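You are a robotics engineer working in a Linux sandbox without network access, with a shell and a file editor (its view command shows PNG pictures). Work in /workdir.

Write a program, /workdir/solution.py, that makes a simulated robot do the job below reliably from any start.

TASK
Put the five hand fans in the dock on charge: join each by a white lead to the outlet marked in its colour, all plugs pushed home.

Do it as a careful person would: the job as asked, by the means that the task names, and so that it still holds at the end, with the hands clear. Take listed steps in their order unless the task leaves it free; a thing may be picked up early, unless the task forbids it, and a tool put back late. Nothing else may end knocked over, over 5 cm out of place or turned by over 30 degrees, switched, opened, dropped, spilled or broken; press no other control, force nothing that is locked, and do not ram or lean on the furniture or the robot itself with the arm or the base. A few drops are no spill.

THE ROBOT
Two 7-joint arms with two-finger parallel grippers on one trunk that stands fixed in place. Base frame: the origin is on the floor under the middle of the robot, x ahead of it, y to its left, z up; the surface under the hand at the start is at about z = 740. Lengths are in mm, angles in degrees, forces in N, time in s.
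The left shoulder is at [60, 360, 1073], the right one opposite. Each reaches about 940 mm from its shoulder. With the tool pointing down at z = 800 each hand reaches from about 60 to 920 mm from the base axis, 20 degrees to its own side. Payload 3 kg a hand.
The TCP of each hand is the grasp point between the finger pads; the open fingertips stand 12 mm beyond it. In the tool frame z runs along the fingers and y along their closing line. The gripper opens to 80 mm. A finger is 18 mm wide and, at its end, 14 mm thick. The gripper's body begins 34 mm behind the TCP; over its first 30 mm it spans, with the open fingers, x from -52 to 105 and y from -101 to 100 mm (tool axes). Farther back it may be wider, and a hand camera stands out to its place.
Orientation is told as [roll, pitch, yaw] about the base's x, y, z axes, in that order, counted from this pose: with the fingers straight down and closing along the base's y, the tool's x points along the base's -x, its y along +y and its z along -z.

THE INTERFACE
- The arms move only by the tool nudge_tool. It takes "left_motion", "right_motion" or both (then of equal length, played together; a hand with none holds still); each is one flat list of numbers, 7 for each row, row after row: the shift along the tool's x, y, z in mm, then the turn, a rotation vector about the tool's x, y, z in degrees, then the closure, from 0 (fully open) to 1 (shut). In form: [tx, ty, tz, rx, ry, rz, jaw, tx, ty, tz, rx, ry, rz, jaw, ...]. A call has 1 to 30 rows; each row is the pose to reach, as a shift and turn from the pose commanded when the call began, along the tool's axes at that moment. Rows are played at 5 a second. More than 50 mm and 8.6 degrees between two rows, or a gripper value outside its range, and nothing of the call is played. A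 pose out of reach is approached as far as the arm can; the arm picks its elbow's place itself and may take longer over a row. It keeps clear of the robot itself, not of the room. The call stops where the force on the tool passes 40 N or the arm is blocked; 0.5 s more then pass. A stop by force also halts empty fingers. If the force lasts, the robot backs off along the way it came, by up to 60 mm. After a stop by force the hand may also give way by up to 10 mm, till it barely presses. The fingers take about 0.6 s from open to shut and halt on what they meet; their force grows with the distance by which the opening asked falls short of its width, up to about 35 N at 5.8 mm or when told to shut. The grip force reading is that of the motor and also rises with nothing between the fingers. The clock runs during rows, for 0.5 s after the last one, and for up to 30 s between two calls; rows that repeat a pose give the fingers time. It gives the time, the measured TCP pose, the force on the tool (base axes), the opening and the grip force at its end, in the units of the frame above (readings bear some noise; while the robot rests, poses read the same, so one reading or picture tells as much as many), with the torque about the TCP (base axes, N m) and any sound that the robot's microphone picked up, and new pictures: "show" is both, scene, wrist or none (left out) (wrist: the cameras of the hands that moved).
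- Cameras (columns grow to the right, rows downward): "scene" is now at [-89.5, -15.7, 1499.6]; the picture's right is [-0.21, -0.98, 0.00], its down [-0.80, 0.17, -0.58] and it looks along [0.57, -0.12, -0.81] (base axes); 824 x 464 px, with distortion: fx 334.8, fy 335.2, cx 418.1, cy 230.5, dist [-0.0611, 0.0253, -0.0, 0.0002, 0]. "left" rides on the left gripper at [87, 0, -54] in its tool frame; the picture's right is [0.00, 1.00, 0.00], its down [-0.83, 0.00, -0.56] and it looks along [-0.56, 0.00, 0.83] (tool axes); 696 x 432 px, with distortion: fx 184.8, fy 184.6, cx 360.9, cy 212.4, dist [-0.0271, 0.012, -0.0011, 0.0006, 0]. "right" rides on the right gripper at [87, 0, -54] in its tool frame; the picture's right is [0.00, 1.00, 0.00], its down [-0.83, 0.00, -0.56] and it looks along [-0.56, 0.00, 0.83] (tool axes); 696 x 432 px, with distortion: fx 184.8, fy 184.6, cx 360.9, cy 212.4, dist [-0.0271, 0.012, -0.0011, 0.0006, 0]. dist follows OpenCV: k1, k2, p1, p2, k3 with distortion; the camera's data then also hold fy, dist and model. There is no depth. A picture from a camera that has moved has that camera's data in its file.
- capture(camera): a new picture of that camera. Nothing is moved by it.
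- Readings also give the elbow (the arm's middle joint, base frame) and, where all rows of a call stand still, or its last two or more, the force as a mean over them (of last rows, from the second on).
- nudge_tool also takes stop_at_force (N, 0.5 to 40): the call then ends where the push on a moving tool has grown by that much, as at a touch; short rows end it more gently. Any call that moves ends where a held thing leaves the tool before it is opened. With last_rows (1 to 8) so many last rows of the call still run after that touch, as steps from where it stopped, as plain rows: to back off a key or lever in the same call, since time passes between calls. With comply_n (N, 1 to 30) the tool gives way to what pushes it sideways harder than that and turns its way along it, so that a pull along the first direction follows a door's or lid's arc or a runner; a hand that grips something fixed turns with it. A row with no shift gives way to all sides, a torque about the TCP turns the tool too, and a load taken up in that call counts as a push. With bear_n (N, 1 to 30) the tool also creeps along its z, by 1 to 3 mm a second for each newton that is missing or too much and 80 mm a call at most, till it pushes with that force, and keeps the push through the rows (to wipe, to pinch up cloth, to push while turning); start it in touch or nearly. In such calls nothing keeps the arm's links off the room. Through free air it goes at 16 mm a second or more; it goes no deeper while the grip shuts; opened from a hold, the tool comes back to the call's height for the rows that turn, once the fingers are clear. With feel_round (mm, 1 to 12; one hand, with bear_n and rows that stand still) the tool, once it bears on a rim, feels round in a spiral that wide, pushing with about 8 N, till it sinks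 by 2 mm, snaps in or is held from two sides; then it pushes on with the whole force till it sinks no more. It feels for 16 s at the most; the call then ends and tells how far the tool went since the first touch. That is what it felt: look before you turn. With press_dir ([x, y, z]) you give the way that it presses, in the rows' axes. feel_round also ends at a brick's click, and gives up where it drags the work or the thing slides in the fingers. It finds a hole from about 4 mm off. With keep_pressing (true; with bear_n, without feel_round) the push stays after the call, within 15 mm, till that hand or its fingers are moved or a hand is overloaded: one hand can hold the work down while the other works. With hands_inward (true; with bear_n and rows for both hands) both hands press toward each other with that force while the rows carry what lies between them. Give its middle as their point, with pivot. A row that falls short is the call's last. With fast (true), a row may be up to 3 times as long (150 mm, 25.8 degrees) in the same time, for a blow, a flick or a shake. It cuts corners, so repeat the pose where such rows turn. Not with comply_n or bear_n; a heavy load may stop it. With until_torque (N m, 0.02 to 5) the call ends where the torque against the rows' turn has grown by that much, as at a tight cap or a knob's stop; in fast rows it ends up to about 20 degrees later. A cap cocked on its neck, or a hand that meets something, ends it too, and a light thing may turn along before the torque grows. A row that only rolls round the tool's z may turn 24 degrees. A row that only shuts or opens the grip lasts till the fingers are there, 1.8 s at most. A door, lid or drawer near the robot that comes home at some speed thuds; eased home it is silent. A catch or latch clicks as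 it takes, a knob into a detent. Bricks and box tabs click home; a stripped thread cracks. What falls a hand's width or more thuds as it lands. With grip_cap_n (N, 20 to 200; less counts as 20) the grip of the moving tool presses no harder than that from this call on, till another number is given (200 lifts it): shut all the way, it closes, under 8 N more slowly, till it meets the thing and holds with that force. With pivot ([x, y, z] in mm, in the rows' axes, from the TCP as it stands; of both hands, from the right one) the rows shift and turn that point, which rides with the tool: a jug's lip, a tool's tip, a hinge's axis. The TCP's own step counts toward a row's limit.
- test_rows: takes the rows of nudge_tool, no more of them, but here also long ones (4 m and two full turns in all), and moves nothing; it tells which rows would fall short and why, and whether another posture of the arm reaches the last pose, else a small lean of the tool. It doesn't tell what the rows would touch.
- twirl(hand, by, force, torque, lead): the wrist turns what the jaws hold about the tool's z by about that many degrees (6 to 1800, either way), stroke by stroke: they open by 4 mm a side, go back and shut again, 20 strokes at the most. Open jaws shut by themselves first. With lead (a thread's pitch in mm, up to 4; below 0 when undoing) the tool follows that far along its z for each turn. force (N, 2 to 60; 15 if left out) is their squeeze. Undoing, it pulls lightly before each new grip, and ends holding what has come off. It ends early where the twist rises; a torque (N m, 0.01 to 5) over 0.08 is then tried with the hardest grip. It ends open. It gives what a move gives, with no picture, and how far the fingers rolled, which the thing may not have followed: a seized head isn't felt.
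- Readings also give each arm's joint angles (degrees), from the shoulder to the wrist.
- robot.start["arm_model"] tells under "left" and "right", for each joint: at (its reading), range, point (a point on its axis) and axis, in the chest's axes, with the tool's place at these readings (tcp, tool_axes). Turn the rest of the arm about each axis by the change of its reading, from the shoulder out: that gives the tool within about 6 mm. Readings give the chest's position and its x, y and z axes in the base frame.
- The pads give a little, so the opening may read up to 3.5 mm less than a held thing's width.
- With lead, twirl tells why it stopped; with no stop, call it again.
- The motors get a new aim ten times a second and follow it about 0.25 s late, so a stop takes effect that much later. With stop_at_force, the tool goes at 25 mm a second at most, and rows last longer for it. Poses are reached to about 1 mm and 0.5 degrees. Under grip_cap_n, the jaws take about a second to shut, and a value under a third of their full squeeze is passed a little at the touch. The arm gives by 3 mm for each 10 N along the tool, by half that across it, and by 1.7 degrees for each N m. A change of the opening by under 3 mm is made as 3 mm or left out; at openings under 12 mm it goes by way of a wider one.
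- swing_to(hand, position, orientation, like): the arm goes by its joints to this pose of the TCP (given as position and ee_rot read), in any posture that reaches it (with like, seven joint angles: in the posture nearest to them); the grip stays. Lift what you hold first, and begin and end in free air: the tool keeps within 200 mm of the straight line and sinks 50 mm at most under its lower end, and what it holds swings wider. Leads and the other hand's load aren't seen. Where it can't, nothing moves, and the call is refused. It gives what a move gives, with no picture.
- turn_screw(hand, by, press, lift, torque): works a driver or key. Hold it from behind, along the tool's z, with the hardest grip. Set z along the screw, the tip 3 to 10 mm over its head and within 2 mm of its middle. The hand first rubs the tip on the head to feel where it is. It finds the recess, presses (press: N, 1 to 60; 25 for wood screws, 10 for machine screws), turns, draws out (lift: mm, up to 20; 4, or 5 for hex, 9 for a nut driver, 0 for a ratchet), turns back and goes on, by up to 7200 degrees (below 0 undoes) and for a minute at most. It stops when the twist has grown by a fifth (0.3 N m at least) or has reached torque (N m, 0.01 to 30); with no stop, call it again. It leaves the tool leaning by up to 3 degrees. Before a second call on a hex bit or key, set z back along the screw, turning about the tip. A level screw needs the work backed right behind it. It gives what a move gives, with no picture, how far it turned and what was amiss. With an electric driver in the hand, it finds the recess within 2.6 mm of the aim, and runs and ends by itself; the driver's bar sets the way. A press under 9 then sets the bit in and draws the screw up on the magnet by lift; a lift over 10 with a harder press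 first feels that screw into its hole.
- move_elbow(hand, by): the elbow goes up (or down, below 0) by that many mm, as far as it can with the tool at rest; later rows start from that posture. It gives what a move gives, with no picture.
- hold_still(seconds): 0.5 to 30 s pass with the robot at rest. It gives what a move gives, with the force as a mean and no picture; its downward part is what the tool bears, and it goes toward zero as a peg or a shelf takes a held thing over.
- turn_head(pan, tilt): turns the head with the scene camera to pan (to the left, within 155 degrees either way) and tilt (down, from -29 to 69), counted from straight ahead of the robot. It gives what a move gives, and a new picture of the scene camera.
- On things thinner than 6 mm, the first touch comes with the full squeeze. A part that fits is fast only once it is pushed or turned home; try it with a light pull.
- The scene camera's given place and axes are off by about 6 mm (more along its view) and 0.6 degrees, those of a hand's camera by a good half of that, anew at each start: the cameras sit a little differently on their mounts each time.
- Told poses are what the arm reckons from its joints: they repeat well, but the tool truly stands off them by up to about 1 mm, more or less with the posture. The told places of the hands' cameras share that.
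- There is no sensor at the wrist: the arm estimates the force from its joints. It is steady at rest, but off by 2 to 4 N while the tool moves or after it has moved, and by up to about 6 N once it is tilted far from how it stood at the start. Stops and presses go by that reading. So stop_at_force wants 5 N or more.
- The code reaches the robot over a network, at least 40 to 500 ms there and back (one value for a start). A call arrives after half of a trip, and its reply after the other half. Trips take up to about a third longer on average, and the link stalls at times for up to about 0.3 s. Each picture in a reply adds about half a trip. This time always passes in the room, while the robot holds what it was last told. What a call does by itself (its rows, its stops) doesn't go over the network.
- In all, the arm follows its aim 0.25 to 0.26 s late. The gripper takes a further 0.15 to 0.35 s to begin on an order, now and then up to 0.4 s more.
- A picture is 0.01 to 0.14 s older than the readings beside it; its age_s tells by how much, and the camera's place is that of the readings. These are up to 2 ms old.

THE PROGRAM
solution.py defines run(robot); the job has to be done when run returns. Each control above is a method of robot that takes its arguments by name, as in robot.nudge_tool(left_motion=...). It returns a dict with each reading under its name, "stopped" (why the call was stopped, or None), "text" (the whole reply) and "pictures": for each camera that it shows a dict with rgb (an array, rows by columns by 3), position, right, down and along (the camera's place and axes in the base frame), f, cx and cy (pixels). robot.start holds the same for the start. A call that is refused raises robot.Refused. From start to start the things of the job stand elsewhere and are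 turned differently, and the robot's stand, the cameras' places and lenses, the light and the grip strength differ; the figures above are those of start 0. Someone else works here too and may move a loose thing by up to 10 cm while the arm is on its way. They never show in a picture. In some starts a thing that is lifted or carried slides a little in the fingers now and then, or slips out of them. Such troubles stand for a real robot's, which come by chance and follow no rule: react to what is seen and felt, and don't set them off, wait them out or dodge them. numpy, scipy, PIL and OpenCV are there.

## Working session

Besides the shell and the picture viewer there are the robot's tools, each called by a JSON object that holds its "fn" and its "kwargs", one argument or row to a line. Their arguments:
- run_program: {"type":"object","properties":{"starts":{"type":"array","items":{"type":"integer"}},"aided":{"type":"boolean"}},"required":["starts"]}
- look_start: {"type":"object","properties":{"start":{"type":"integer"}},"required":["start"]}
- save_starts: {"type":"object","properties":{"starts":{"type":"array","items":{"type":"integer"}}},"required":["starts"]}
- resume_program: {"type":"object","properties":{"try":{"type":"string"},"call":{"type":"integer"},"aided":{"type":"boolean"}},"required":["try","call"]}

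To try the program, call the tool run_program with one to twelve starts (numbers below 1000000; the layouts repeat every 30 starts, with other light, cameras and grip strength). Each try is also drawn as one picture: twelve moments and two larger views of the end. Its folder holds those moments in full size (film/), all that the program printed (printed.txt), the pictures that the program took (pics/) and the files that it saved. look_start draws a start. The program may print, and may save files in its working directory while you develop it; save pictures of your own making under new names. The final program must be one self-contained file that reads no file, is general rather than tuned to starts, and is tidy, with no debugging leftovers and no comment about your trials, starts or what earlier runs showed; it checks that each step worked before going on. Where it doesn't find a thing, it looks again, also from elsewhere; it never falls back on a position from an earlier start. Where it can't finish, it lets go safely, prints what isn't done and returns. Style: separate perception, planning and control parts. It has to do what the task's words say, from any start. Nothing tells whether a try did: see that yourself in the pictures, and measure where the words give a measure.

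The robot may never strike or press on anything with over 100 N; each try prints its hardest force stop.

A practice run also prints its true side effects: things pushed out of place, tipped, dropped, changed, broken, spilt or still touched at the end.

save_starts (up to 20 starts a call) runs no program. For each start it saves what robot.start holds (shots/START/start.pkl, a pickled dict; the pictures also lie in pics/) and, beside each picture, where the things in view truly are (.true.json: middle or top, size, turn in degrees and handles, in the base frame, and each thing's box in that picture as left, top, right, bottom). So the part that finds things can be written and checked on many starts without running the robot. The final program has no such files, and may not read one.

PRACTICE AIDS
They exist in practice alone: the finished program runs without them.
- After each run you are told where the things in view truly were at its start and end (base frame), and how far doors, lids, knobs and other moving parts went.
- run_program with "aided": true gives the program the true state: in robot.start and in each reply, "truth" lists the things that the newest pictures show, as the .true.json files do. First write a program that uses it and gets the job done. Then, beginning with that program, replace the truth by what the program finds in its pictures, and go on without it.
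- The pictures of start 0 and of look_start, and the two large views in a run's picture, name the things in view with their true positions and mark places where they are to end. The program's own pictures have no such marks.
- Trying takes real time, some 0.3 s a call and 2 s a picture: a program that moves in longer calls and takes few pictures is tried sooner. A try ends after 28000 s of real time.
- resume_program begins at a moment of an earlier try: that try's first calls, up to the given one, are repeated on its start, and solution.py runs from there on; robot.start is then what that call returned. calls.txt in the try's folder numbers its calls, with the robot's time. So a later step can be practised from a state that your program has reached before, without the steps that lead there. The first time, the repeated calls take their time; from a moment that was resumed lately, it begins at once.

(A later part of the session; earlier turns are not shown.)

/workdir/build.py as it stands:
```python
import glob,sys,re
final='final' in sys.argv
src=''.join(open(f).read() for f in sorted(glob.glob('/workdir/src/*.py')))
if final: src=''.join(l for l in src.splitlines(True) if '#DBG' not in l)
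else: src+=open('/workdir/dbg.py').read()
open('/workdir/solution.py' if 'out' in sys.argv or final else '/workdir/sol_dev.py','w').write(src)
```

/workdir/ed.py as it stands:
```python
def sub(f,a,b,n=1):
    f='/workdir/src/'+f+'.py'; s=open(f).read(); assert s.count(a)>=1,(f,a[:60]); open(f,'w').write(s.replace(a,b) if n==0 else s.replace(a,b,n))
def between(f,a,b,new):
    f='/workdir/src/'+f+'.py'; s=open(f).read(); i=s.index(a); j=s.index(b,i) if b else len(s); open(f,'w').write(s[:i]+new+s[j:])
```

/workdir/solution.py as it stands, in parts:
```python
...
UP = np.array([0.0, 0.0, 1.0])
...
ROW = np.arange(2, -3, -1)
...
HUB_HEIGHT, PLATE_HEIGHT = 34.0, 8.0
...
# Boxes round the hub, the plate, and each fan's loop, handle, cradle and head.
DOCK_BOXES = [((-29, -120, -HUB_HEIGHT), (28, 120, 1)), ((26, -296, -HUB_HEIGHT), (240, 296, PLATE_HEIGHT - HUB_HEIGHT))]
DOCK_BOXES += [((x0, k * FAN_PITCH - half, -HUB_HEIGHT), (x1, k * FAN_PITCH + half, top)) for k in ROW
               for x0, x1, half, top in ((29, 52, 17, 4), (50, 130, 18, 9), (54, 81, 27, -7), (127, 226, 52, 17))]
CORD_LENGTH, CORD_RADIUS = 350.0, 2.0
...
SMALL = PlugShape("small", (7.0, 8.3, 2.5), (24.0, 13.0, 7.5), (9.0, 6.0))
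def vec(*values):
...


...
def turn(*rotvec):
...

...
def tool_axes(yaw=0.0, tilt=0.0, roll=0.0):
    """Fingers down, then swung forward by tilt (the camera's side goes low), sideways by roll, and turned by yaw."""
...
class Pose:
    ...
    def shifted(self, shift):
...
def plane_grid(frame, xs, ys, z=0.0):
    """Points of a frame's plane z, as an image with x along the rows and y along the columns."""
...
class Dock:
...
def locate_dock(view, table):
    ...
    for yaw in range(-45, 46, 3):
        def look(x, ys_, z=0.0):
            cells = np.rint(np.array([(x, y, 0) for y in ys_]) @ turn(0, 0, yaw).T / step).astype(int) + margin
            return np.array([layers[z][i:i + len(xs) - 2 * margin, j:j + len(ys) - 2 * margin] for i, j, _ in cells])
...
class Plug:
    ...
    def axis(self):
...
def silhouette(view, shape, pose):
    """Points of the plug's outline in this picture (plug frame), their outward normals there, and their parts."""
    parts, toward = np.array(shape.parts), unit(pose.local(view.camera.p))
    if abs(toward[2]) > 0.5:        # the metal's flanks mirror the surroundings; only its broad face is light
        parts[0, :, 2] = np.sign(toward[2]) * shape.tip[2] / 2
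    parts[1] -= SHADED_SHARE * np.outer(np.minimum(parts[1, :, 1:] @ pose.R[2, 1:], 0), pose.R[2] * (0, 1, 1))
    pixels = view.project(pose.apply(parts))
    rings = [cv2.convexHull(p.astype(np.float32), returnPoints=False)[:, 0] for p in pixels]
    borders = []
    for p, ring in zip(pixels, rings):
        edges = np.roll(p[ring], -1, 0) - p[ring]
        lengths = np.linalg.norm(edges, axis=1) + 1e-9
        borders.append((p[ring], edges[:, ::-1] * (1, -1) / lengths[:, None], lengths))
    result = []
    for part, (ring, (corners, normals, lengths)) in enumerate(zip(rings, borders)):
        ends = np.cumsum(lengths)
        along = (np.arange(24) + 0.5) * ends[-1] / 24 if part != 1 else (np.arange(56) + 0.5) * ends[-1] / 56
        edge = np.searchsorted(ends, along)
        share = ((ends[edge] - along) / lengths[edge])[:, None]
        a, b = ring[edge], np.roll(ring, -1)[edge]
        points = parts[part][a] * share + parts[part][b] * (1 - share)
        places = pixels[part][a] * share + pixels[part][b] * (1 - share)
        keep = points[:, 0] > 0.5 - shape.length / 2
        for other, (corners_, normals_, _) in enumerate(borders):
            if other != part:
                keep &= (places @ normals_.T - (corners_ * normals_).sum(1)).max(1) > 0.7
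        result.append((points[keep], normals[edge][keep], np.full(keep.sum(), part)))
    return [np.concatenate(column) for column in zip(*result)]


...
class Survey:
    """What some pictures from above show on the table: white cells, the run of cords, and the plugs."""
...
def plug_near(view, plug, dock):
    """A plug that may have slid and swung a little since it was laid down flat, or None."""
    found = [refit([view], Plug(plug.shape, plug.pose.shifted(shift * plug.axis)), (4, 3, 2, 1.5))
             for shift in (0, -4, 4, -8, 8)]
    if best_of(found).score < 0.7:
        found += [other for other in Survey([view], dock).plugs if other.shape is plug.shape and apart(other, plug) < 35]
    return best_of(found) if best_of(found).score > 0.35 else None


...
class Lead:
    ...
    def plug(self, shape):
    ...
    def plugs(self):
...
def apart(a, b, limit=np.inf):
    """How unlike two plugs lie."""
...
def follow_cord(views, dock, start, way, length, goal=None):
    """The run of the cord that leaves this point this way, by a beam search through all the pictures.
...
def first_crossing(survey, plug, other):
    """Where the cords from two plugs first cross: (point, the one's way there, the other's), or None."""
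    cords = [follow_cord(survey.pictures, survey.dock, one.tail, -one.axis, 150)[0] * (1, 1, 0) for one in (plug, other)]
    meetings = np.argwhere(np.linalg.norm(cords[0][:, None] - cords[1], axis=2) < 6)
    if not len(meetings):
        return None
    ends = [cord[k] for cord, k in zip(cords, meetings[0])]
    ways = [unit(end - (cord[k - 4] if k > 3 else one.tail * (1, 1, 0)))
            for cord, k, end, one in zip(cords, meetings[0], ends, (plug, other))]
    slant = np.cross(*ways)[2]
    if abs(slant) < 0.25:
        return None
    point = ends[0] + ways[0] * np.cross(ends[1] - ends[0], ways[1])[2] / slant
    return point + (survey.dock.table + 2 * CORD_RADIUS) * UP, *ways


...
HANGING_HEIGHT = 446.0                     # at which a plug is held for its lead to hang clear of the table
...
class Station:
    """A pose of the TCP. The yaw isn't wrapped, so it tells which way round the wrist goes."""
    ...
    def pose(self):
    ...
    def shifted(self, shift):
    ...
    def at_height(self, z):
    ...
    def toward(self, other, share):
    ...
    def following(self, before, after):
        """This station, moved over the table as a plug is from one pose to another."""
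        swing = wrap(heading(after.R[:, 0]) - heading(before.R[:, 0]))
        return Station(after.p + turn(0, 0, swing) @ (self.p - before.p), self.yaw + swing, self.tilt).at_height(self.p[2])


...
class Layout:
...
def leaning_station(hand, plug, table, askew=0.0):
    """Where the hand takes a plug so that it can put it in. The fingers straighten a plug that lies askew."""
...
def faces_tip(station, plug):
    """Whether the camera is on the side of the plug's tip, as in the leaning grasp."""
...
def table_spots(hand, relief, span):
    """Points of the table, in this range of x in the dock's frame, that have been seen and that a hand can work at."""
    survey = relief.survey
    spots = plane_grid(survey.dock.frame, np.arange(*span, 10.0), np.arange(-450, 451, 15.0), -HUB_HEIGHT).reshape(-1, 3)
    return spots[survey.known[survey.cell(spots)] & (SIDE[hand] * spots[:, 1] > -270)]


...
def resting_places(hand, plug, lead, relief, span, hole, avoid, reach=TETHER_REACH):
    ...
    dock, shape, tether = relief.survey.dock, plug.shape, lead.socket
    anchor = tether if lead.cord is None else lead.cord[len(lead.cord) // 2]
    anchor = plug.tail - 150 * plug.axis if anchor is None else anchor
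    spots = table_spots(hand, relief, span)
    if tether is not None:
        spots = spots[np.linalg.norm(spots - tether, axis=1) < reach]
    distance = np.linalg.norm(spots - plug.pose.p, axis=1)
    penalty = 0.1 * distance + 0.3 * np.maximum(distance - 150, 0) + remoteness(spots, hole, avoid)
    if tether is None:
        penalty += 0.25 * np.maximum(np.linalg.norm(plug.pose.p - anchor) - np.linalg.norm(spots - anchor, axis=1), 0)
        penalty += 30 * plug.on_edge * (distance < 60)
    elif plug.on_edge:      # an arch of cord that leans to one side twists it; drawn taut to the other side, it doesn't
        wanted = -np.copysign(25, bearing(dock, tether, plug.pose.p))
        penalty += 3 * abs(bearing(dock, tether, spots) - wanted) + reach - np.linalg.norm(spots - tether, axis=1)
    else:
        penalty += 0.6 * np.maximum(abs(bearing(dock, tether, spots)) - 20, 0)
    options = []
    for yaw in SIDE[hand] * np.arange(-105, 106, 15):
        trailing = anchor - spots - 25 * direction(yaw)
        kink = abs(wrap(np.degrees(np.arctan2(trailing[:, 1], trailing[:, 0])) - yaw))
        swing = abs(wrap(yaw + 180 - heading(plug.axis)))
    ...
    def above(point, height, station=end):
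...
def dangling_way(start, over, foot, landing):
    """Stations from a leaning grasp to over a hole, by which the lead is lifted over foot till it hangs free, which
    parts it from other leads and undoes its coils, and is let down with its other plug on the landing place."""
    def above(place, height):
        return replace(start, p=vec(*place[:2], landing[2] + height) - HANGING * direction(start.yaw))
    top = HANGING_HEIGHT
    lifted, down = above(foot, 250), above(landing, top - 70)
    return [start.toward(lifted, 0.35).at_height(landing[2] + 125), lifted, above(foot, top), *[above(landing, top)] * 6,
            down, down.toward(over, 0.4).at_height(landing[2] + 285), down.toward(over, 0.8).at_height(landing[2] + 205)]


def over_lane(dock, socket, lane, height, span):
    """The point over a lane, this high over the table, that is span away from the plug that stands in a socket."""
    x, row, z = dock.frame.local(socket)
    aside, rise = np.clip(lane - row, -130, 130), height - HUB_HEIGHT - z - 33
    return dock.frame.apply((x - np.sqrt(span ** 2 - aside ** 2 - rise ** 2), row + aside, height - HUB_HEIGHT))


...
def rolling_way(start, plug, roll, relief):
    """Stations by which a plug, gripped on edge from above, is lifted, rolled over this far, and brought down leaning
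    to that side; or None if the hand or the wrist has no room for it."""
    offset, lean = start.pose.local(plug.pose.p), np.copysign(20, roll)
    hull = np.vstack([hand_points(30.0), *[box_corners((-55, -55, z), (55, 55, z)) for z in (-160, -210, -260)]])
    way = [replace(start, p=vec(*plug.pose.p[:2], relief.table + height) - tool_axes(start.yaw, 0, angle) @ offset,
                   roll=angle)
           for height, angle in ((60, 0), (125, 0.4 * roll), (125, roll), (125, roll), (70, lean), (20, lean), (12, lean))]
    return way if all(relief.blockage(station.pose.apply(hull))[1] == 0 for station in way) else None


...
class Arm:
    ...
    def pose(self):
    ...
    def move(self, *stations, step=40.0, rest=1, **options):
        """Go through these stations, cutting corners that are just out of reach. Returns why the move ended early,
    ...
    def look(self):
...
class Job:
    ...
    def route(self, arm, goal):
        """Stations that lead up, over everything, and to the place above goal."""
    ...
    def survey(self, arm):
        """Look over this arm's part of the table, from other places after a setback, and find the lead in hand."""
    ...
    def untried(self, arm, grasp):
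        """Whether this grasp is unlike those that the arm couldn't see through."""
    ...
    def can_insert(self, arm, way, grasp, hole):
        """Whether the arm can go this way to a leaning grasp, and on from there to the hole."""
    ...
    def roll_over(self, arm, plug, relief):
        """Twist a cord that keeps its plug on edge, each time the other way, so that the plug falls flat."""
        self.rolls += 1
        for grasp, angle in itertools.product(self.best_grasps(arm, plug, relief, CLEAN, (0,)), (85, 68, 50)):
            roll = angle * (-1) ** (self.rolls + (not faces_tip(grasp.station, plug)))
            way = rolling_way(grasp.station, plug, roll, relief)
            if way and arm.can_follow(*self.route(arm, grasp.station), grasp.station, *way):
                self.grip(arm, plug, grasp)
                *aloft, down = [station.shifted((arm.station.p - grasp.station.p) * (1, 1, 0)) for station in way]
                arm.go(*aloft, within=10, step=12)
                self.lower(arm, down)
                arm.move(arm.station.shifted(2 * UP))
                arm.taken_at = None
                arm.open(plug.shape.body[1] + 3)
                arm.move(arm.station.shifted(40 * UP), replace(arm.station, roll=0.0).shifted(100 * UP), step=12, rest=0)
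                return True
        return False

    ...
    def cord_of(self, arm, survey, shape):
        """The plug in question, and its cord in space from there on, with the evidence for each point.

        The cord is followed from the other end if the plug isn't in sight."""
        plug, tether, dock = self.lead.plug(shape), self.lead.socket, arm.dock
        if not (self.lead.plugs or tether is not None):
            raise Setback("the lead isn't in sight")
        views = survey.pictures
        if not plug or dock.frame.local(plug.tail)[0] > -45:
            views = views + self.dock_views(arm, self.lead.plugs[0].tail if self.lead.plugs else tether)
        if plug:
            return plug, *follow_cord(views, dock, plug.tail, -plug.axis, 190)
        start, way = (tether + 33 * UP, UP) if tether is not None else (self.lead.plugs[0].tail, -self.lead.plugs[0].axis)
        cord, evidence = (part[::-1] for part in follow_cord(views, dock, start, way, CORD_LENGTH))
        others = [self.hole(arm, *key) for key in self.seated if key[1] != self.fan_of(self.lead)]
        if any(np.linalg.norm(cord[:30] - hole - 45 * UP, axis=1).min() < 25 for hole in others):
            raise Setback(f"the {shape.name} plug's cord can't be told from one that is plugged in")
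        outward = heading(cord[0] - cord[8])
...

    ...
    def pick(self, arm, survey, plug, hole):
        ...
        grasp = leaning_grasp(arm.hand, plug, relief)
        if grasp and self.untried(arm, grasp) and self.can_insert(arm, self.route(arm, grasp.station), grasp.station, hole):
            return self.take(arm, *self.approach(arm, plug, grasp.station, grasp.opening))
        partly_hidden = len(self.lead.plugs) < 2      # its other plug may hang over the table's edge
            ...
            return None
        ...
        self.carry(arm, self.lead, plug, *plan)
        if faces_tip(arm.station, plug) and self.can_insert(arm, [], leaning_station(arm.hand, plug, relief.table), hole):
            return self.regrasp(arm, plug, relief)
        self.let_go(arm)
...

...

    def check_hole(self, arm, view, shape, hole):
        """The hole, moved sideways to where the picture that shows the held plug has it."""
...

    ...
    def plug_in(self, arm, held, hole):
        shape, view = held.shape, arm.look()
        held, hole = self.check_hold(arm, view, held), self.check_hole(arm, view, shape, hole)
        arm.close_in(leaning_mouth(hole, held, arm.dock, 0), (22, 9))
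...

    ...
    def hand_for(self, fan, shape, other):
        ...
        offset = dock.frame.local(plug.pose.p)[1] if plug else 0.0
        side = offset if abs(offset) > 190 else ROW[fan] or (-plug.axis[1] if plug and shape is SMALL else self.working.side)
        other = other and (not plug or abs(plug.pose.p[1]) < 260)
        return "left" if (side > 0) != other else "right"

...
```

```bash
cd /workdir && python3 - <<'E'
from ed import *
sub('a_base','''DOCK_BOXES = [((-29, -120, -HUB_HEIGHT), (28, 120, 1)), ((26, -296, -HUB_HEIGHT), (240, 296, PLATE_HEIGHT - HUB_HEIGHT))]
''','''DOCK_BOXES = [((-29, -120, -HUB_HEIGHT), (28, 120, 1)),
              ((26, -296, -HUB_HEIGHT), (240, 296, PLATE_HEIGHT - HUB_HEIGHT))]
''')
sub('e_table','''        found += [other for other in Survey([view], dock).plugs if other.shape is plug.shape and apart(other, plug) < 35]
''','''        others = Survey([view], dock).plugs
        found += [other for other in others if other.shape is plug.shape and apart(other, plug) < 35]
''')
sub('e_trail','''    cords = [follow_cord(survey.pictures, survey.dock, one.tail, -one.axis, 150)[0] * (1, 1, 0) for one in (plug, other)]
''','''    cords = [follow_cord(survey.pictures, survey.dock, one.tail, -one.axis, 150)[0] * (1, 1, 0)
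             for one in (plug, other)]
''')
sub('f_plan','''        return Station(after.p + turn(0, 0, swing) @ (self.p - before.p), self.yaw + swing, self.tilt).at_height(self.p[2])
''','''        place = after.p + turn(0, 0, swing) @ (self.p - before.p)
        return Station(place, self.yaw + swing, self.tilt).at_height(self.p[2])
''')
sub('f_plan','''    survey = relief.survey
    spots = plane_grid(survey.dock.frame, np.arange(*span, 10.0), np.arange(-450, 451, 15.0), -HUB_HEIGHT).reshape(-1, 3)
''','''    survey, xs, ys = relief.survey, np.arange(*span, 10.0), np.arange(-450, 451, 15.0)
    spots = plane_grid(survey.dock.frame, xs, ys, -HUB_HEIGHT).reshape(-1, 3)
''')
between('f_plan','''    top = HANGING_HEIGHT
    lifted, down''','def over_lane','''    top, table = HANGING_HEIGHT, landing[2]
    lifted, down = above(foot, 250), above(landing, top - 70)
    return [start.toward(lifted, 0.35).at_height(table + 125), lifted, above(foot, top), *[above(landing, top)] * 6,
            down, down.toward(over, 0.4).at_height(table + 285), down.toward(over, 0.8).at_height(table + 205)]


''')
between('f_plan','''    way = [replace(start, p=vec(*plug.pose.p[:2], relief.table + height) - tool_axes''','''    return way if all(''','''    stages = [(60, 0), (125, 0.4 * roll), (125, roll), (125, roll), (70, lean), (20, lean), (12, lean)]
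    way = [Station(vec(*plug.pose.p[:2], relief.table + height) - tool_axes(start.yaw, 0, angle) @ offset,
                   start.yaw, 0, angle) for height, angle in stages]
''')
sub('h_job','''                arm.move(arm.station.shifted(40 * UP), replace(arm.station, roll=0.0).shifted(100 * UP), step=12, rest=0)
''','''                clear = arm.station.shifted(40 * UP)
                arm.move(clear, replace(clear, roll=0.0).shifted(60 * UP), step=12, rest=0)
''')
sub('h_job','''        start, way = (tether + 33 * UP, UP) if tether is not None else (self.lead.plugs[0].tail, -self.lead.plugs[0].axis)
''','''        if tether is None:
            start, way = self.lead.plugs[0].tail, -self.lead.plugs[0].axis
        else:
            start, way = tether + 33 * UP, UP
''')
sub('h_job','''        if grasp and self.untried(arm, grasp) and self.can_insert(arm, self.route(arm, grasp.station), grasp.station, hole):
''','''        if (grasp and self.untried(arm, grasp)
                and self.can_insert(arm, self.route(arm, grasp.station), grasp.station, hole)):
''')
sub('h_job','''        if faces_tip(arm.station, plug) and self.can_insert(arm, [], leaning_station(arm.hand, plug, relief.table), hole):
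''','''        leaning = leaning_station(arm.hand, plug, relief.table)
        if faces_tip(arm.station, plug) and self.can_insert(arm, [], leaning, hole):
''')
sub('h_job','''        side = offset if abs(offset) > 190 else ROW[fan] or (-plug.axis[1] if plug and shape is SMALL else self.working.side)
''','''        handier = -plug.axis[1] if plug and shape is SMALL else self.working.side
        side = offset if abs(offset) > 190 else ROW[fan] or handier
''')
sub('h_job','def check_hole(self, arm, view, shape, hole):','def check_hole(self, arm, view, hole):')
sub('h_job','self.check_hole(arm, view, shape, hole)','self.check_hole(arm, view, hole)')
sub('d_plug','(ring, (corners, normals, lengths))','(ring, (_, normals, lengths))')
sub('d_plug','''        for other, (corners_, normals_, _) in enumerate(borders):
            if other != part:
                keep &= (places @ normals_.T - (corners_ * normals_).sum(1)).max(1) > 0.7''','''        for other, (corners, outward, _) in enumerate(borders):
            if other != part:
                keep &= (places @ outward.T - (corners * outward).sum(1)).max(1) > 0.7''')
sub('c_dock','''        def look(x, ys_, z=0.0):
            cells = np.rint(np.array([(x, y, 0) for y in ys_])''','''        def look(x, row, z=0.0):
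            cells = np.rint(np.array([(x, y, 0) for y in row])''')
E
python3 build.py final; awk 'length>120{print FILENAME":"FNR": "length}' solution.py; python3 -m py_compile solution.py; python3 build.py; python3 build.py out; rm -rf src_064; cp -r src src_064
```

```text
(no output)
```

{"fn": "run_program", "kwargs": {
  "starts": [146,147,148,149,150,151,152,154,155,163,165,167],
  "aided": true
}}

```text
start 146: the program ran to its end; ended at 4996 s after 2857 calls; force stops 7, the hardest at 56 N; side effects: charging orange fan tipped; picture: runs/064_start146/film.png
truly, at the start (base frame, mm): white lead middle [380.0, 321.0, 745.0]; large plug middle [377.0, 209.0, 744.0], turned -178.0 degrees; small plug middle [415.0, 217.0, 744.0], turned -174.0 degrees; white lead middle [351.0, 312.0, 743.0]; large plug middle [290.0, 220.0, 744.0], turned 160.0 degrees; small plug middle [325.0, 203.0, 744.0], turned 157.0 degrees; white lead middle [261.0, -14.0, 742.0]; large plug middle [294.0, 92.0, 744.0], turned -27.0 degrees; small plug middle [328.0, 75.0, 744.0], turned -27.0 degrees; white lead middle [429.0, -277.0, 742.0]; large plug middle [385.0, -178.0, 744.0], turned 20.0 degrees; small plug middle [420.0, -165.0, 744.0], turned 20.0 degrees; white lead middle [336.0, -281.0, 742.0]; large plug middle [299.0, -176.0, 744.0], turned 10.0 degrees; small plug middle [336.0, -169.0, 744.0], turned 10.0 degrees; yellow hand fan middle [547.0, 260.0, 769.0], turned -90.0 degrees
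truly, at the end (base frame, mm): white lead middle [389.0, 30.0, 802.0]; large plug middle [419.0, 125.0, 790.0], turned 90.0 degrees; small plug middle [359.0, 46.0, 786.0], turned 14.0 degrees; white lead middle [469.0, -110.0, 827.0]; large plug middle [346.0, -45.0, 840.0], turned -140.0 degrees; small plug middle [554.0, -185.0, 759.0], turned 146.0 degrees; white lead middle [327.0, -55.0, 825.0]; large plug middle [420.0, 38.0, 789.0], turned 90.0 degrees; small plug middle [305.0, -86.0, 785.0], turned 46.0 degrees; white lead middle [489.0, 187.0, 794.0]; large plug middle [420.0, 85.0, 788.0], turned -91.0 degrees; small plug middle [536.0, 260.0, 794.0], turned 90.0 degrees; white lead middle [473.0, -117.0, 789.0]; large plug middle [420.0, -50.0, 788.0], turned 90.0 degrees; small plug middle [536.0, -71.0, 794.0], turned 89.0 degrees; yellow hand fan middle [546.0, 260.0, 769.0], turned -90.0 degrees
seated 6 setbacks 52

start 147: the program ran to its end; ended at 4935 s after 3116 calls; force stops 2, the hardest at 40 N; side effects: charging yellow fan tipped; charging green fan tipped; charging lead5 a on the floor; charging lead5 b on the floor; picture: runs/064_start147/film.png
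truly, at the start (base frame, mm): white lead middle [568.0, 282.0, 743.0]; large plug middle [585.0, 173.0, 744.0], turned -161.0 degrees; small plug middle [621.0, 185.0, 744.0], turned -160.0 degrees; white lead middle [517.0, 267.0, 742.0]; large plug middle [500.0, 154.0, 744.0], turned 179.0 degrees; small plug middle [536.0, 161.0, 744.0], turned -175.0 degrees; white lead middle [562.0, -180.0, 742.0]; large plug middle [513.0, -80.0, 744.0], turned 16.0 degrees; small plug middle [550.0, -69.0, 744.0], turned 16.0 degrees; white lead middle [618.0, -336.0, 742.0]; large plug middle [580.0, -231.0, 745.0], turned 10.0 degrees; small plug middle [617.0, -224.0, 744.0], turned 10.0 degrees; white lead middle [599.0, -433.0, 742.0]; large plug middle [525.0, -349.0, 744.0], turned 31.0 degrees; small plug middle [558.0, -329.0, 744.0], turned 31.0 degrees; yellow hand fan middle [747.0, 160.0, 769.0], turned -90.0 degrees
truly, at the end (base frame, mm): white lead middle [605.0, -44.0, 809.0]; large plug middle [619.0, -18.0, 790.0], turned 90.0 degrees; small plug middle [659.0, 59.0, 771.0], turned -137.0 degrees; white lead middle [642.0, -24.0, 821.0]; large plug middle [613.0, 33.0, 784.0], turned 154.0 degrees; small plug middle [736.0, 48.0, 796.0], turned 94.0 degrees; white lead middle [610.0, -179.0, 786.0]; large plug middle [620.0, -60.0, 788.0], turned 90.0 degrees; small plug middle [653.0, -189.0, 760.0], turned 21.0 degrees; white lead middle [659.0, -203.0, 802.0]; large plug middle [620.0, -105.0, 788.0], turned -91.0 degrees; small plug middle [736.0, -281.0, 794.0], turned 92.0 degrees; white lead middle [423.0, 66.0, 4.0]; large plug middle [283.0, 180.0, 9.0], turned 66.0 degrees; small plug middle [592.0, 56.0, 7.0], turned 139.0 degrees
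seated 4 setbacks 52

start 148: the program ran to its end; ended at 1083 s after 642 calls; force stops 0; side effects: none; picture: runs/064_start148/film.png
truly, at the start (base frame, mm): white lead middle [465.0, 333.0, 742.0]; large plug middle [426.0, 232.0, 744.0], turned 162.0 degrees; small plug middle [462.0, 220.0, 744.0], turned 162.0 degrees; white lead middle [366.0, 287.0, 742.0]; large plug middle [331.0, 182.0, 744.0], turned 171.0 degrees; small plug middle [368.0, 176.0, 744.0], turned 171.0 degrees; white lead middle [369.0, -48.0, 742.0]; large plug middle [342.0, 60.0, 744.0], turned 4.0 degrees; small plug middle [380.0, 63.0, 744.0], turned 4.0 degrees; white lead middle [439.0, -272.0, 742.0]; large plug middle [422.0, -162.0, 744.0], turned -1.0 degrees; small plug middle [460.0, -162.0, 744.0], turned -1.0 degrees; white lead middle [353.0, -287.0, 742.0]; large plug middle [339.0, -177.0, 744.0], turned -3.0 degrees; small plug middle [377.0, -179.0, 744.0], turned -3.0 degrees; yellow hand fan middle [597.0, 260.0, 769.0], turned -90.0 degrees
truly, at the end (base frame, mm): white lead middle [513.0, 204.0, 807.0]; large plug middle [471.0, 85.0, 788.0], turned 90.0 degrees; small plug middle [587.0, 260.0, 794.0], turned 93.0 degrees; white lead middle [535.0, 187.0, 796.0]; large plug middle [470.0, 130.0, 788.0], turned 90.0 degrees; small plug middle [587.0, 150.0, 794.0], turned 90.0 degrees; white lead middle [562.0, -2.0, 804.0]; large plug middle [470.0, 40.0, 788.0], turned 89.0 degrees; small plug middle [587.0, 40.0, 794.0], turned 89.0 degrees; white lead middle [518.0, -122.0, 810.0]; large plug middle [470.0, -5.0, 788.0], turned 89.0 degrees; small plug middle [587.0, -180.0, 794.0], turned 89.0 degrees; white lead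 middle [539.0, -107.0, 799.0]; large plug middle [470.0, -50.0, 788.0], turned 89.0 degrees; small plug middle [586.0, -70.0, 794.0], turned 89.0 degrees
seated 10 setbacks 0

start 149: the program ran to its end; ended at 2165 s after 1250 calls; force stops 0; side effects: none; picture: runs/064_start149/film.png
truly, at the start (base frame, mm): white lead middle [544.0, 402.0, 742.0]; large plug middle [529.0, 292.0, 744.0], turned -178.0 degrees; small plug middle [567.0, 294.0, 744.0], turned -178.0 degrees; white lead middle [450.0, 382.0, 742.0]; large plug middle [451.0, 271.0, 744.0], turned -170.0 degrees; small plug middle [488.0, 277.0, 744.0], turned -170.0 degrees; white lead middle [507.0, 95.0, 742.0]; large plug middle [463.0, 195.0, 744.0], turned 19.0 degrees; small plug middle [499.0, 207.0, 744.0], turned 19.0 degrees; white lead middle [522.0, -188.0, 742.0]; large plug middle [531.0, -77.0, 744.0], turned -15.0 degrees; small plug middle [568.0, -86.0, 744.0], turned -15.0 degrees; white lead middle [490.0, -288.0, 743.0]; large plug middle [442.0, -186.0, 744.0], turned 15.0 degrees; small plug middle [480.0, -179.0, 744.0], turned 17.0 degrees; yellow hand fan middle [697.0, 310.0, 769.0], turned -90.0 degrees
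truly, at the end (base frame, mm): white lead middle [656.0, 220.0, 821.0]; large plug middle [570.0, 135.0, 788.0], turned -90.0 degrees; small plug middle [687.0, 309.0, 794.0], turned 91.0 degrees; white lead middle [637.0, 237.0, 797.0]; large plug middle [569.0, 180.0, 788.0], turned 90.0 degrees; small plug middle [687.0, 200.0, 794.0], turned 91.0 degrees; white lead middle [627.0, 114.0, 824.0]; large plug middle [571.0, 90.0, 788.0], turned 90.0 degrees; small plug middle [687.0, 90.0, 794.0], turned 87.0 degrees; white lead middle [654.0, -52.0, 804.0]; large plug middle [570.0, 45.0, 788.0], turned -90.0 degrees; small plug middle [687.0, -130.0, 794.0], turned 89.0 degrees; white lead middle [640.0, -58.0, 799.0]; large plug middle [570.0, 0.0, 788.0], turned 90.0 degrees; small plug middle [687.0, -20.0, 794.0], turned 90.0 degrees
seated 10 setbacks 8

start 150: the program ran to its end; ended at 1256 s after 730 calls; force stops 0; side effects: none; picture: runs/064_start150/film.png
truly, at the start (base frame, mm): white lead middle [469.0, 285.0, 742.0]; large plug middle [478.0, 170.0, 744.0], turned -171.0 degrees; small plug middle [513.0, 188.0, 744.0], turned -169.0 degrees; white lead middle [440.0, 307.0, 743.0]; large plug middle [400.0, 208.0, 744.0], turned 175.0 degrees; small plug middle [423.0, 197.0, 744.0], turned 161.0 degrees; white lead middle [362.0, -39.0, 742.0]; large plug middle [400.0, 65.0, 744.0], turned -30.0 degrees; small plug middle [433.0, 46.0, 744.0], turned -30.0 degrees; white lead middle [491.0, -382.0, 743.0]; large plug middle [516.0, -266.0, 744.0], turned -15.0 degrees; small plug middle [532.0, -293.0, 744.0], turned -8.0 degrees; white lead middle [433.0, -429.0, 745.0]; large plug middle [390.0, -329.0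, 744.0], turned 22.0 degrees; small plug middle [328.0, -411.0, 730.0], turned 122.0 degrees; yellow hand fan middle [647.0, 160.0, 769.0], turned -90.0 degrees
truly, at the end (base frame, mm): white lead middle [567.0, 104.0, 810.0]; large plug middle [521.0, -15.0, 788.0], turned 90.0 degrees; small plug middle [637.0, 159.0, 794.0], turned 92.0 degrees; white lead middle [589.0, 87.0, 797.0]; large plug middle [520.0, 30.0, 788.0], turned 91.0 degrees; small plug middle [638.0, 50.0, 794.0], turned 91.0 degrees; white lead middle [598.0, -118.0, 809.0]; large plug middle [520.0, -60.0, 788.0], turned 89.0 degrees; small plug middle [637.0, -60.0, 794.0], turned 89.0 degrees; white lead middle [603.0, -200.0, 805.0]; large plug middle [520.0, -105.0, 788.0], turned -90.0 degrees; small plug middle [636.0, -280.0, 794.0], turned 90.0 degrees; white lead middle [589.0, -212.0, 807.0]; large plug middle [521.0, -150.0, 788.0], turned 90.0 degrees; small plug middle [636.0, -170.0, 794.0], turned 90.0 degrees
seated 10 setbacks 1

start 151: the program ran to its end; ended at 1071 s after 647 calls; force stops 1, the hardest at 40 N; side effects: none; picture: runs/064_start151/film.png
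truly, at the start (base frame, mm): white lead middle [512.0, 276.0, 742.0]; large plug middle [489.0, 167.0, 744.0], turned 178.0 degrees; small plug middle [527.0, 166.0, 744.0], turned 178.0 degrees; white lead middle [392.0, 355.0, 742.0]; large plug middle [431.0, 252.0, 744.0], turned -149.0 degrees; small plug middle [464.0, 271.0, 744.0], turned -149.0 degrees; white lead middle [457.0, 0.0, 742.0]; large plug middle [414.0, 100.0, 744.0], turned 19.0 degrees; small plug middle [450.0, 113.0, 744.0], turned 19.0 degrees; white lead middle [508.0, -308.0, 742.0]; large plug middle [488.0, -199.0, 744.0], turned 0.0 degrees; small plug middle [526.0, -198.0, 744.0], turned 0.0 degrees; white lead middle [434.0, -386.0, 742.0]; large plug middle [406.0, -278.0, 744.0], turned 5.0 degrees; small plug middle [444.0, -275.0, 744.0], turned 5.0 degrees; orange hand fan middle [647.0, -230.0, 769.0], turned -90.0 degrees
truly, at the end (base frame, mm): white lead middle [607.0, 120.0, 821.0]; large plug middle [520.0, 35.0, 788.0], turned -90.0 degrees; small plug middle [636.0, 210.0, 794.0], turned 90.0 degrees; white lead middle [586.0, 138.0, 797.0]; large plug middle [520.0, 80.0, 788.0], turned 90.0 degrees; small plug middle [637.0, 100.0, 794.0], turned 91.0 degrees; white lead middle [597.0, -70.0, 809.0]; large plug middle [520.0, -10.0, 788.0], turned 90.0 degrees; small plug middle [638.0, -10.0, 794.0], turned 90.0 degrees; white lead middle [623.0, -124.0, 821.0]; large plug middle [520.0, -55.0, 788.0], turned -89.0 degrees; small plug middle [638.0, -230.0, 794.0], turned 90.0 degrees; white lead middle [600.0, -156.0, 797.0]; large plug middle [520.0, -100.0, 788.0], turned 89.0 degrees; small plug middle [636.0, -120.0, 794.0], turned 89.0 degrees
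seated 10 setbacks 0

start 152: the program ran to its end; ended at 2691 s after 1617 calls; force stops 0; side effects: none; picture: runs/064_start152/film.png
truly, at the start (base frame, mm): white lead middle [550.0, 382.0, 742.0]; large plug middle [531.0, 273.0, 744.0], turned -180.0 degrees; small plug middle [569.0, 273.0, 744.0], turned -180.0 degrees; white lead middle [431.0, 359.0, 742.0]; large plug middle [446.0, 249.0, 744.0], turned -162.0 degrees; small plug middle [482.0, 261.0, 744.0], turned -162.0 degrees; white lead middle [492.0, 4.0, 742.0]; large plug middle [468.0, 112.0, 744.0], turned 3.0 degrees; small plug middle [506.0, 114.0, 744.0], turned 3.0 degrees; white lead middle [571.0, -277.0, 742.0]; large plug middle [537.0, -174.0, 744.0], turned 14.0 degrees; small plug middle [574.0, -165.0, 744.0], turned 14.0 degrees; white lead middle [454.0, -269.0, 742.0]; large plug middle [458.0, -158.0, 744.0], turned -12.0 degrees; small plug middle [496.0, -166.0, 744.0], turned -12.0 degrees; orange hand fan middle [697.0, -180.0, 769.0], turned -90.0 degrees
truly, at the end (base frame, mm): white lead middle [636.0, 199.0, 813.0]; large plug middle [570.0, 130.0, 788.0], turned 90.0 degrees; small plug middle [687.0, 149.0, 794.0], turned 91.0 degrees; white lead middle [620.0, 202.0, 811.0]; large plug middle [570.0, 85.0, 788.0], turned -90.0 degrees; small plug middle [686.0, 259.0, 794.0], turned -88.0 degrees; white lead middle [637.0, 75.0, 796.0]; large plug middle [571.0, 40.0, 788.0], turned -90.0 degrees; small plug middle [687.0, 39.0, 794.0], turned 90.0 degrees; white lead middle [659.0, -87.0, 810.0]; large plug middle [571.0, -5.0, 788.0], turned -90.0 degrees; small plug middle [687.0, -180.0, 794.0], turned 89.0 degrees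; white lead middle [636.0, -107.0, 799.0]; large plug middle [569.0, -50.0, 788.0], turned 89.0 degrees; small plug middle [688.0, -69.0, 794.0], turned 89.0 degrees
seated 10 setbacks 7

start 154: the program ran to its end; ended at 1147 s after 612 calls; force stops 0; side effects: none; picture: runs/064_start154/film.png
truly, at the start (base frame, mm): white lead middle [640.0, 327.0, 742.0]; large plug middle [582.0, 233.0, 744.0], turned 158.0 degrees; small plug middle [617.0, 218.0, 744.0], turned 158.0 degrees; white lead middle [522.0, 249.0, 742.0]; large plug middle [542.0, 140.0, 744.0], turned -160.0 degrees; small plug middle [578.0, 153.0, 744.0], turned -160.0 degrees; white lead middle [480.0, -22.0, 742.0]; large plug middle [488.0, 89.0, 744.0], turned -14.0 degrees; small plug middle [525.0, 79.0, 744.0], turned -14.0 degrees; white lead middle [567.0, -345.0, 742.0]; large plug middle [586.0, -234.0, 744.0], turned -22.0 degrees; small plug middle [620.0, -249.0, 744.0], turned -24.0 degrees; white lead middle [514.0, -277.0, 742.0]; large plug middle [520.0, -166.0, 744.0], turned -9.0 degrees; small plug middle [555.0, -175.0, 744.0], turned -21.0 degrees; yellow hand fan middle [747.0, 210.0, 769.0], turned -90.0 degrees
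truly, at the end (base frame, mm): white lead middle [706.0, 120.0, 821.0]; large plug middle [620.0, 35.0, 788.0], turned -89.0 degrees; small plug middle [737.0, 211.0, 794.0], turned 91.0 degrees; white lead middle [689.0, 136.0, 797.0]; large plug middle [620.0, 79.0, 788.0], turned 91.0 degrees; small plug middle [737.0, 100.0, 794.0], turned 91.0 degrees; white lead middle [691.0, -55.0, 808.0]; large plug middle [620.0, -10.0, 788.0], turned 90.0 degrees; small plug middle [737.0, -10.0, 794.0], turned 89.0 degrees; white lead middle [668.0, -176.0, 810.0]; large plug middle [620.0, -55.0, 788.0], turned 90.0 degrees; small plug middle [738.0, -230.0, 794.0], turned 89.0 degrees; white lead middle [687.0, -157.0, 799.0]; large plug middle [619.0, -100.0, 788.0], turned 90.0 degrees; small plug middle [737.0, -120.0, 794.0], turned 90.0 degrees
seated 10 setbacks 0

start 155: the program ran to its end; ended at 1471 s after 840 calls; force stops 0; side effects: none; picture: runs/064_start155/film.png
truly, at the start (base frame, mm): white lead middle [455.0, 226.0, 742.0]; large plug middle [426.0, 119.0, 744.0], turned 175.0 degrees; small plug middle [464.0, 116.0, 744.0], turned 175.0 degrees; white lead middle [334.0, 199.0, 742.0]; large plug middle [347.0, 89.0, 744.0], turned -164.0 degrees; small plug middle [383.0, 100.0, 744.0], turned -164.0 degrees; white lead middle [380.0, -138.0, 742.0]; large plug middle [361.0, -60.0, 744.0], turned 25.0 degrees; small plug middle [395.0, -44.0, 744.0], turned 25.0 degrees; white lead middle [482.0, -354.0, 742.0]; large plug middle [434.0, -262.0, 744.0], turned 33.0 degrees; small plug middle [466.0, -241.0, 744.0], turned 33.0 degrees; white lead middle [352.0, -325.0, 742.0]; large plug middle [351.0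, -214.0, 745.0], turned -9.0 degrees; small plug middle [388.0, -220.0, 744.0], turned -9.0 degrees; blue hand fan middle [597.0, 50.0, 769.0], turned -90.0 degrees
truly, at the end (base frame, mm): white lead middle [550.0, 68.0, 811.0]; large plug middle [471.0, -15.0, 788.0], turned -90.0 degrees; small plug middle [588.0, 160.0, 794.0], turned 92.0 degrees; white lead middle [511.0, 105.0, 799.0]; large plug middle [469.0, 34.0, 790.0], turned 90.0 degrees; small plug middle [587.0, 50.0, 794.0], turned 92.0 degrees; white lead middle [541.0, -117.0, 806.0]; large plug middle [470.0, -60.0, 788.0], turned 90.0 degrees; small plug middle [586.0, -60.0, 794.0], turned 89.0 degrees; white lead middle [543.0, -205.0, 804.0]; large plug middle [470.0, -105.0, 788.0], turned -90.0 degrees; small plug middle [587.0, -280.0, 794.0], turned 90.0 degrees; white lead middle [538.0, -207.0, 798.0]; large plug middle [470.0, -150.0, 788.0], turned 90.0 degrees; small plug middle [586.0, -170.0, 794.0], turned 88.0 degrees
seated 10 setbacks 2

start 163: the program ran to its end; ended at 1115 s after 639 calls; force stops 2, the hardest at 40 N; side effects: none; picture: runs/064_start163/film.png
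truly, at the start (base frame, mm): white lead middle [532.0, 232.0, 742.0]; large plug middle [488.0, 133.0, 744.0], turned 160.0 degrees; small plug middle [523.0, 120.0, 744.0], turned 160.0 degrees; white lead middle [435.0, 177.0, 742.0]; large plug middle [390.0, 76.0, 744.0], turned 166.0 degrees; small plug middle [427.0, 67.0, 744.0], turned 166.0 degrees; white lead middle [459.0, -133.0, 742.0]; large plug middle [416.0, -33.0, 744.0], turned 20.0 degrees; small plug middle [452.0, -20.0, 744.0], turned 20.0 degrees; white lead middle [472.0, -380.0, 743.0]; large plug middle [480.0, -267.0, 744.0], turned -14.0 degrees; small plug middle [515.0, -280.0, 744.0], turned -12.0 degrees; white lead middle [454.0, -441.0, 743.0]; large plug middle [393.0, -348.0, 744.0], turned 24.0 degrees; small plug middle [427.0, -333.0, 744.0], turned 23.0 degrees; yellow hand fan middle [647.0, 110.0, 769.0], turned -90.0 degrees
truly, at the end (base frame, mm): white lead middle [607.0, 19.0, 819.0]; large plug middle [520.0, -65.0, 788.0], turned -90.0 degrees; small plug middle [637.0, 110.0, 794.0], turned 91.0 degrees; white lead middle [586.0, 38.0, 798.0]; large plug middle [520.0, -20.0, 788.0], turned 91.0 degrees; small plug middle [636.0, 1.0, 794.0], turned 91.0 degrees; white lead middle [597.0, -169.0, 809.0]; large plug middle [520.0, -110.0, 788.0], turned 89.0 degrees; small plug middle [638.0, -109.0, 794.0], turned 89.0 degrees; white lead middle [589.0, -248.0, 798.0]; large plug middle [520.0, -155.0, 788.0], turned 90.0 degrees; small plug middle [637.0, -330.0, 794.0], turned 91.0 degrees; white lead middle [591.0, -257.0, 799.0]; large plug middle [520.0, -200.0, 788.0], turned 90.0 degrees; small plug middle [637.0, -220.0, 794.0], turned 90.0 degrees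; orange hand fan middle [647.0, -329.0, 769.0], turned -90.0 degrees
seated 9 setbacks 2

start 165: the program ran to its end; ended at 5555 s after 2724 calls; force stops 12, the hardest at 54 N; side effects: charging green fan tipped; picture: runs/064_start165/film.png
truly, at the start (base frame, mm): white lead middle [486.0, 404.0, 744.0]; large plug middle [487.0, 293.0, 745.0], turned -170.0 degrees; small plug middle [524.0, 300.0, 744.0], turned -171.0 degrees; white lead middle [467.0, 347.0, 743.0]; large plug middle [391.0, 266.0, 744.0], turned 149.0 degrees; small plug middle [424.0, 246.0, 744.0], turned 147.0 degrees; white lead middle [458.0, -2.0, 750.0]; large plug middle [414.0, 30.0, 744.0], turned 29.0 degrees; small plug middle [448.0, 48.0, 744.0], turned 28.0 degrees; white lead middle [512.0, -218.0, 742.0]; large plug middle [490.0, -109.0, 744.0], turned 2.0 degrees; small plug middle [528.0, -108.0, 744.0], turned 2.0 degrees; white lead middle [407.0, -182.0, 742.0]; large plug middle [411.0, -71.0, 744.0], turned -12.0 degrees; small plug middle [448.0, -79.0, 744.0], turned -12.0 degrees; orange hand fan middle [647.0, -130.0, 769.0], turned -90.0 degrees
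truly, at the end (base frame, mm): white lead middle [567.0, 247.0, 813.0]; large plug middle [520.0, 135.0, 788.0], turned 90.0 degrees; small plug middle [638.0, 310.0, 794.0], turned -89.0 degrees; white lead middle [585.0, 158.0, 795.0]; large plug middle [520.0, 180.0, 788.0], turned -90.0 degrees; small plug middle [638.0, 200.0, 794.0], turned 91.0 degrees; white lead middle [560.0, 4.0, 769.0]; large plug middle [484.0, -129.0, 777.0], turned 55.0 degrees; small plug middle [636.0, 124.0, 755.0], turned -145.0 degrees; white lead middle [405.0, -2.0, 774.0]; large plug middle [400.0, 151.0, 763.0], turned 8.0 degrees; small plug middle [463.0, -120.0, 783.0], turned 5.0 degrees; white lead middle [528.0, -94.0, 810.0]; large plug middle [490.0, -131.0, 751.0], turned -105.0 degrees; small plug middle [627.0, -50.0, 801.0], turned 58.0 degrees
seated 4 setbacks 71

start 167: the program ran to its end; ended at 4372 s after 2839 calls; force stops 5, the hardest at 45 N; side effects: none; picture: runs/064_start167/film.png
truly, at the start (base frame, mm): white lead middle [374.0, 352.0, 743.0]; large plug middle [375.0, 243.0, 744.0], turned -175.0 degrees; small plug middle [413.0, 247.0, 744.0], turned -168.0 degrees; white lead middle [320.0, 382.0, 743.0]; large plug middle [285.0, 277.0, 744.0], turned 171.0 degrees; small plug middle [322.0, 271.0, 744.0], turned 172.0 degrees; white lead middle [311.0, -64.0, 742.0]; large plug middle [301.0, 47.0, 744.0], turned -4.0 degrees; small plug middle [339.0, 44.0, 744.0], turned -4.0 degrees; white lead middle [413.0, -299.0, 742.0]; large plug middle [390.0, -190.0, 744.0], turned 2.0 degrees; small plug middle [428.0, -189.0, 744.0], turned 2.0 degrees; white lead middle [335.0, -277.0, 742.0]; large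 plug middle [320.0, -167.0, 744.0], turned -2.0 degrees; small plug middle [358.0, -168.0, 744.0], turned -2.0 degrees; yellow hand fan middle [547.0, 260.0, 769.0], turned -90.0 degrees
truly, at the end (base frame, mm): white lead middle [446.0, 192.0, 769.0]; large plug middle [401.0, 120.0, 779.0], turned 21.0 degrees; small plug middle [368.0, 215.0, 754.0], turned 167.0 degrees; white lead middle [426.0, 156.0, 787.0]; large plug middle [280.0, 161.0, 744.0], turned 111.0 degrees; small plug middle [536.0, 150.0, 794.0], turned 92.0 degrees; white lead middle [493.0, 13.0, 792.0]; large plug middle [420.0, 40.0, 788.0], turned -90.0 degrees; small plug middle [536.0, 39.0, 794.0], turned 93.0 degrees; white lead middle [520.0, -75.0, 816.0]; large plug middle [420.0, -5.0, 788.0], turned -89.0 degrees; small plug middle [537.0, -180.0, 794.0], turned 90.0 degrees; white lead middle [498.0, -7.0, 811.0]; large plug middle [421.0, -50.0, 788.0], turned -90.0 degrees; small plug middle [537.0, -70.0, 794.0], turned 91.0 degrees
seated 7 setbacks 39
```

```bash
cd /workdir && cat ov.py | head -30; python3 ov.py 064_start146 | cut -c1-700 | head -40
```

```text
# overview: python3 ov.py RUN [t0 t1]
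import sys,re,glob
r=glob.glob(f'runs/{sys.argv[1]}')[0]; t0,t1=(map(float,sys.argv[2:4]) if len(sys.argv)>3 else (0,1e9)); out=[]; n=0
for l in open(r+'/log.txt'):
    m=re.match(r'\[(\d+)\] +(.*)',l)
    if not m or not t0<=int(m[1])<=t1: continue
    s=m[2]; w=s.split()
    if w[0]=='push': n+=1; continue
    if 'heard: snap' in s: out.append(f'SNAP({n+1})'); n=-1
    elif w[0]=='FAN': out.append(f'\n{m[1]} FAN{w[1]}')
    elif w[0]=='SETBACK': out.append(f'\n  {m[1]} !'+s[8:].replace('Trying again: ','').replace('the ',''))
    elif w[0] in('carry','scrape'): out.append(w[0]+w[1][0])
    elif w[0]=='layout': out.append(f'{m[1]}:spread'+w[2][0])
    elif w[0] in('haul','unfold','final','sweep'): out.append(f'{m[1]}:'+w[0])
    elif w[0]=='heights': out.append(s)
    elif 'PINNED' in s: out.append(f'{m[1]}:PINNED')
    elif 'at 40 N' in s: out.append(f'{m[1]}:40N')
    elif 'left the tool' in s: out.append(f'{m[1]}:SLIP')
    elif 'heard' in s: out.append(f'{m[1]}:'+re.search(r'heard: (\w+)',s)[1])
print(*out)

72 FAN2 carrys SNAP(4) carryl SNAP(2) 
280 FAN1 heights 2.37 4.8 314:unfold 
  335 !left arm didn't get through. heights 1.71 4.88 
  459 !small plug didn't go into its hole. 
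  500 !small plug isn't in sight. 520:spreads carrys carryl 688:haul carrys SNAP(21) scrapel carryl 
  985 !left arm didn't get through. carryl 
  1041 !left arm didn't get through. carryl 
  1093 !left arm didn't get through. 1121:haul carryl SNAP(7) 
1260 FAN3 SNAP(2) carryl carryl SNAP(2) 
1450 FAN0 1465:spreads 
  1485 !fingers missed small plug. 1503:spreads carrys 1598:40N 1598:40N 
  1598 !left arm didn't get through. carrys 1676:spreads carrys SNAP(2) SNAP(2) 
1894 FAN4 
  1914 !small plug isn't in sight. 1942:spreadl 
  1961 !fingers met something above table. 1978:spreads 
  2002 !fingers met something above table. 2022:spreadl 
  2041 !fingers met something above table. 2060:spreadl 
  2084 !fingers met something above table. 2125:haul carrys 
  2208 !right arm didn't get through. carrys 
  2311 !small plug didn't go into its hole. carrys 
  2374 !right arm didn't get through. 2395:haul carrys carrys carrys carrys 2628:40N 2629:40N SNAP(6) 
  2687 !large plug isn't in sight. 
  2729 !large plug isn't in sight. 
  2767 !large plug isn't in sight. 2805:haul 
  2853 !large plug isn't in sight. 2905:haul 
  2966 !large plug isn't in sight. 
  3023 !large plug's cord can't be told from one that is plugged in. 3064:haul 
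  3076 !fingers missed cord. 3116:haul 
  3128 !fingers missed cord. 3174:haul 
  3187 !fingers missed cord. 
  3232 !large plug's cord can't be told from one that is plugged in. 3247:final 
  3247 !The small plug of fan 3 from left has come out. 
  3247 !The small plug of fan 2 from left has come out. 
  3247 !The small plug of fan 5 from left has come out. 
3273 FAN4 
  3308 !small plug isn't in sight. 3340:spreads 
  3404 !small plug isn't in sight. 3437:spreads 3478:pop 3513:final 
  3528 !small plug isn't in sight. 3562:spreadl carrys 
  3654 !left arm didn't get through. 3672:spreadl scrapes carrys 
```

```bash
cd /workdir && for s in 147 165 167; do echo == $s; python3 ov.py 064_start$s | cut -c1-900 | head -14; done
```

```text
== 147

73 FAN2 carrys SNAP(2) carryl SNAP(2) 
256 FAN1 SNAP(2) carryl carryl SNAP(2) 
572 FAN3 carrys SNAP(5) SNAP(2) 
747 FAN0 SNAP(2) carryl carryl SNAP(2) 
960 FAN4 
  978 !small plug isn't in sight. 1006:spreadl carrys 1127:spreads 1154:pop 1184:final 
  1184 !The large plug of fan 4 from left has come out. 
  1218 !fingers didn't shut cleanly on small plug. 
  1282 !fingers didn't shut cleanly on small plug. 
  1326 !fingers didn't shut cleanly on small plug. 1347:spreads 
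  1431 !fingers didn't shut cleanly on small plug. 
  1497 !fingers didn't shut cleanly on small plug. 
  1541 !fingers didn't shut cleanly on small plug. 1562:spreadl 
== 165

76 FAN2 carrys SNAP(4) 
  218 !large plug isn't in sight. 270:haul carrys carryl 
  429 !fingers didn't shut cleanly on large plug. 
  482 !fingers didn't shut cleanly on large plug. carryl 
  575 !large plug isn't in sight. 639:haul 
  653 !fingers missed cord. 702:haul carryl 
  819 !left arm didn't get through. 
  896 !left arm didn't get through. carryl 
  987 !fingers didn't shut cleanly on large plug. 1010:haul 1043:40N carryl 
  1124 !fingers didn't shut cleanly on large plug. 
1127 FAN1 heights 2.45 5.27 1174:unfold 1203:spreadl SNAP(2) carryl SNAP(1) 
1417 FAN3 carrys 1464:40N SNAP(4) carryl 1576:40N 1576:40N 
  1576 !right arm didn't get through. 
== 167

74 FAN2 carrys 
  213 !small plug didn't go into its hole. 242:spreadl 
  299 !small plug isn't in sight. 324:spreadl 
  388 !small plug isn't in sight. 414:spreadl 
  474 !small plug isn't in sight. 501:spreadl 562:PINNED scrapes carrys SNAP(22) carryl SNAP(2) 
795 FAN1 SNAP(2) 880:haul 936:haul SNAP(2) 
1047 FAN3 1075:pop 
  1075 !left arm couldn't draw back. 1092:final 
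  1092 !The large plug of fan 2 from left has come out. 1107:spreadl SNAP(2) carryl SNAP(3) 
1312 FAN0 SNAP(2) scrapel 
  1405 !left arm didn't get through. scrapel 
  1444 !left arm didn't get through. scrapel 
  1482 !left arm didn't get through. 1521:haul scrapel scrapel 1681:40N 
```

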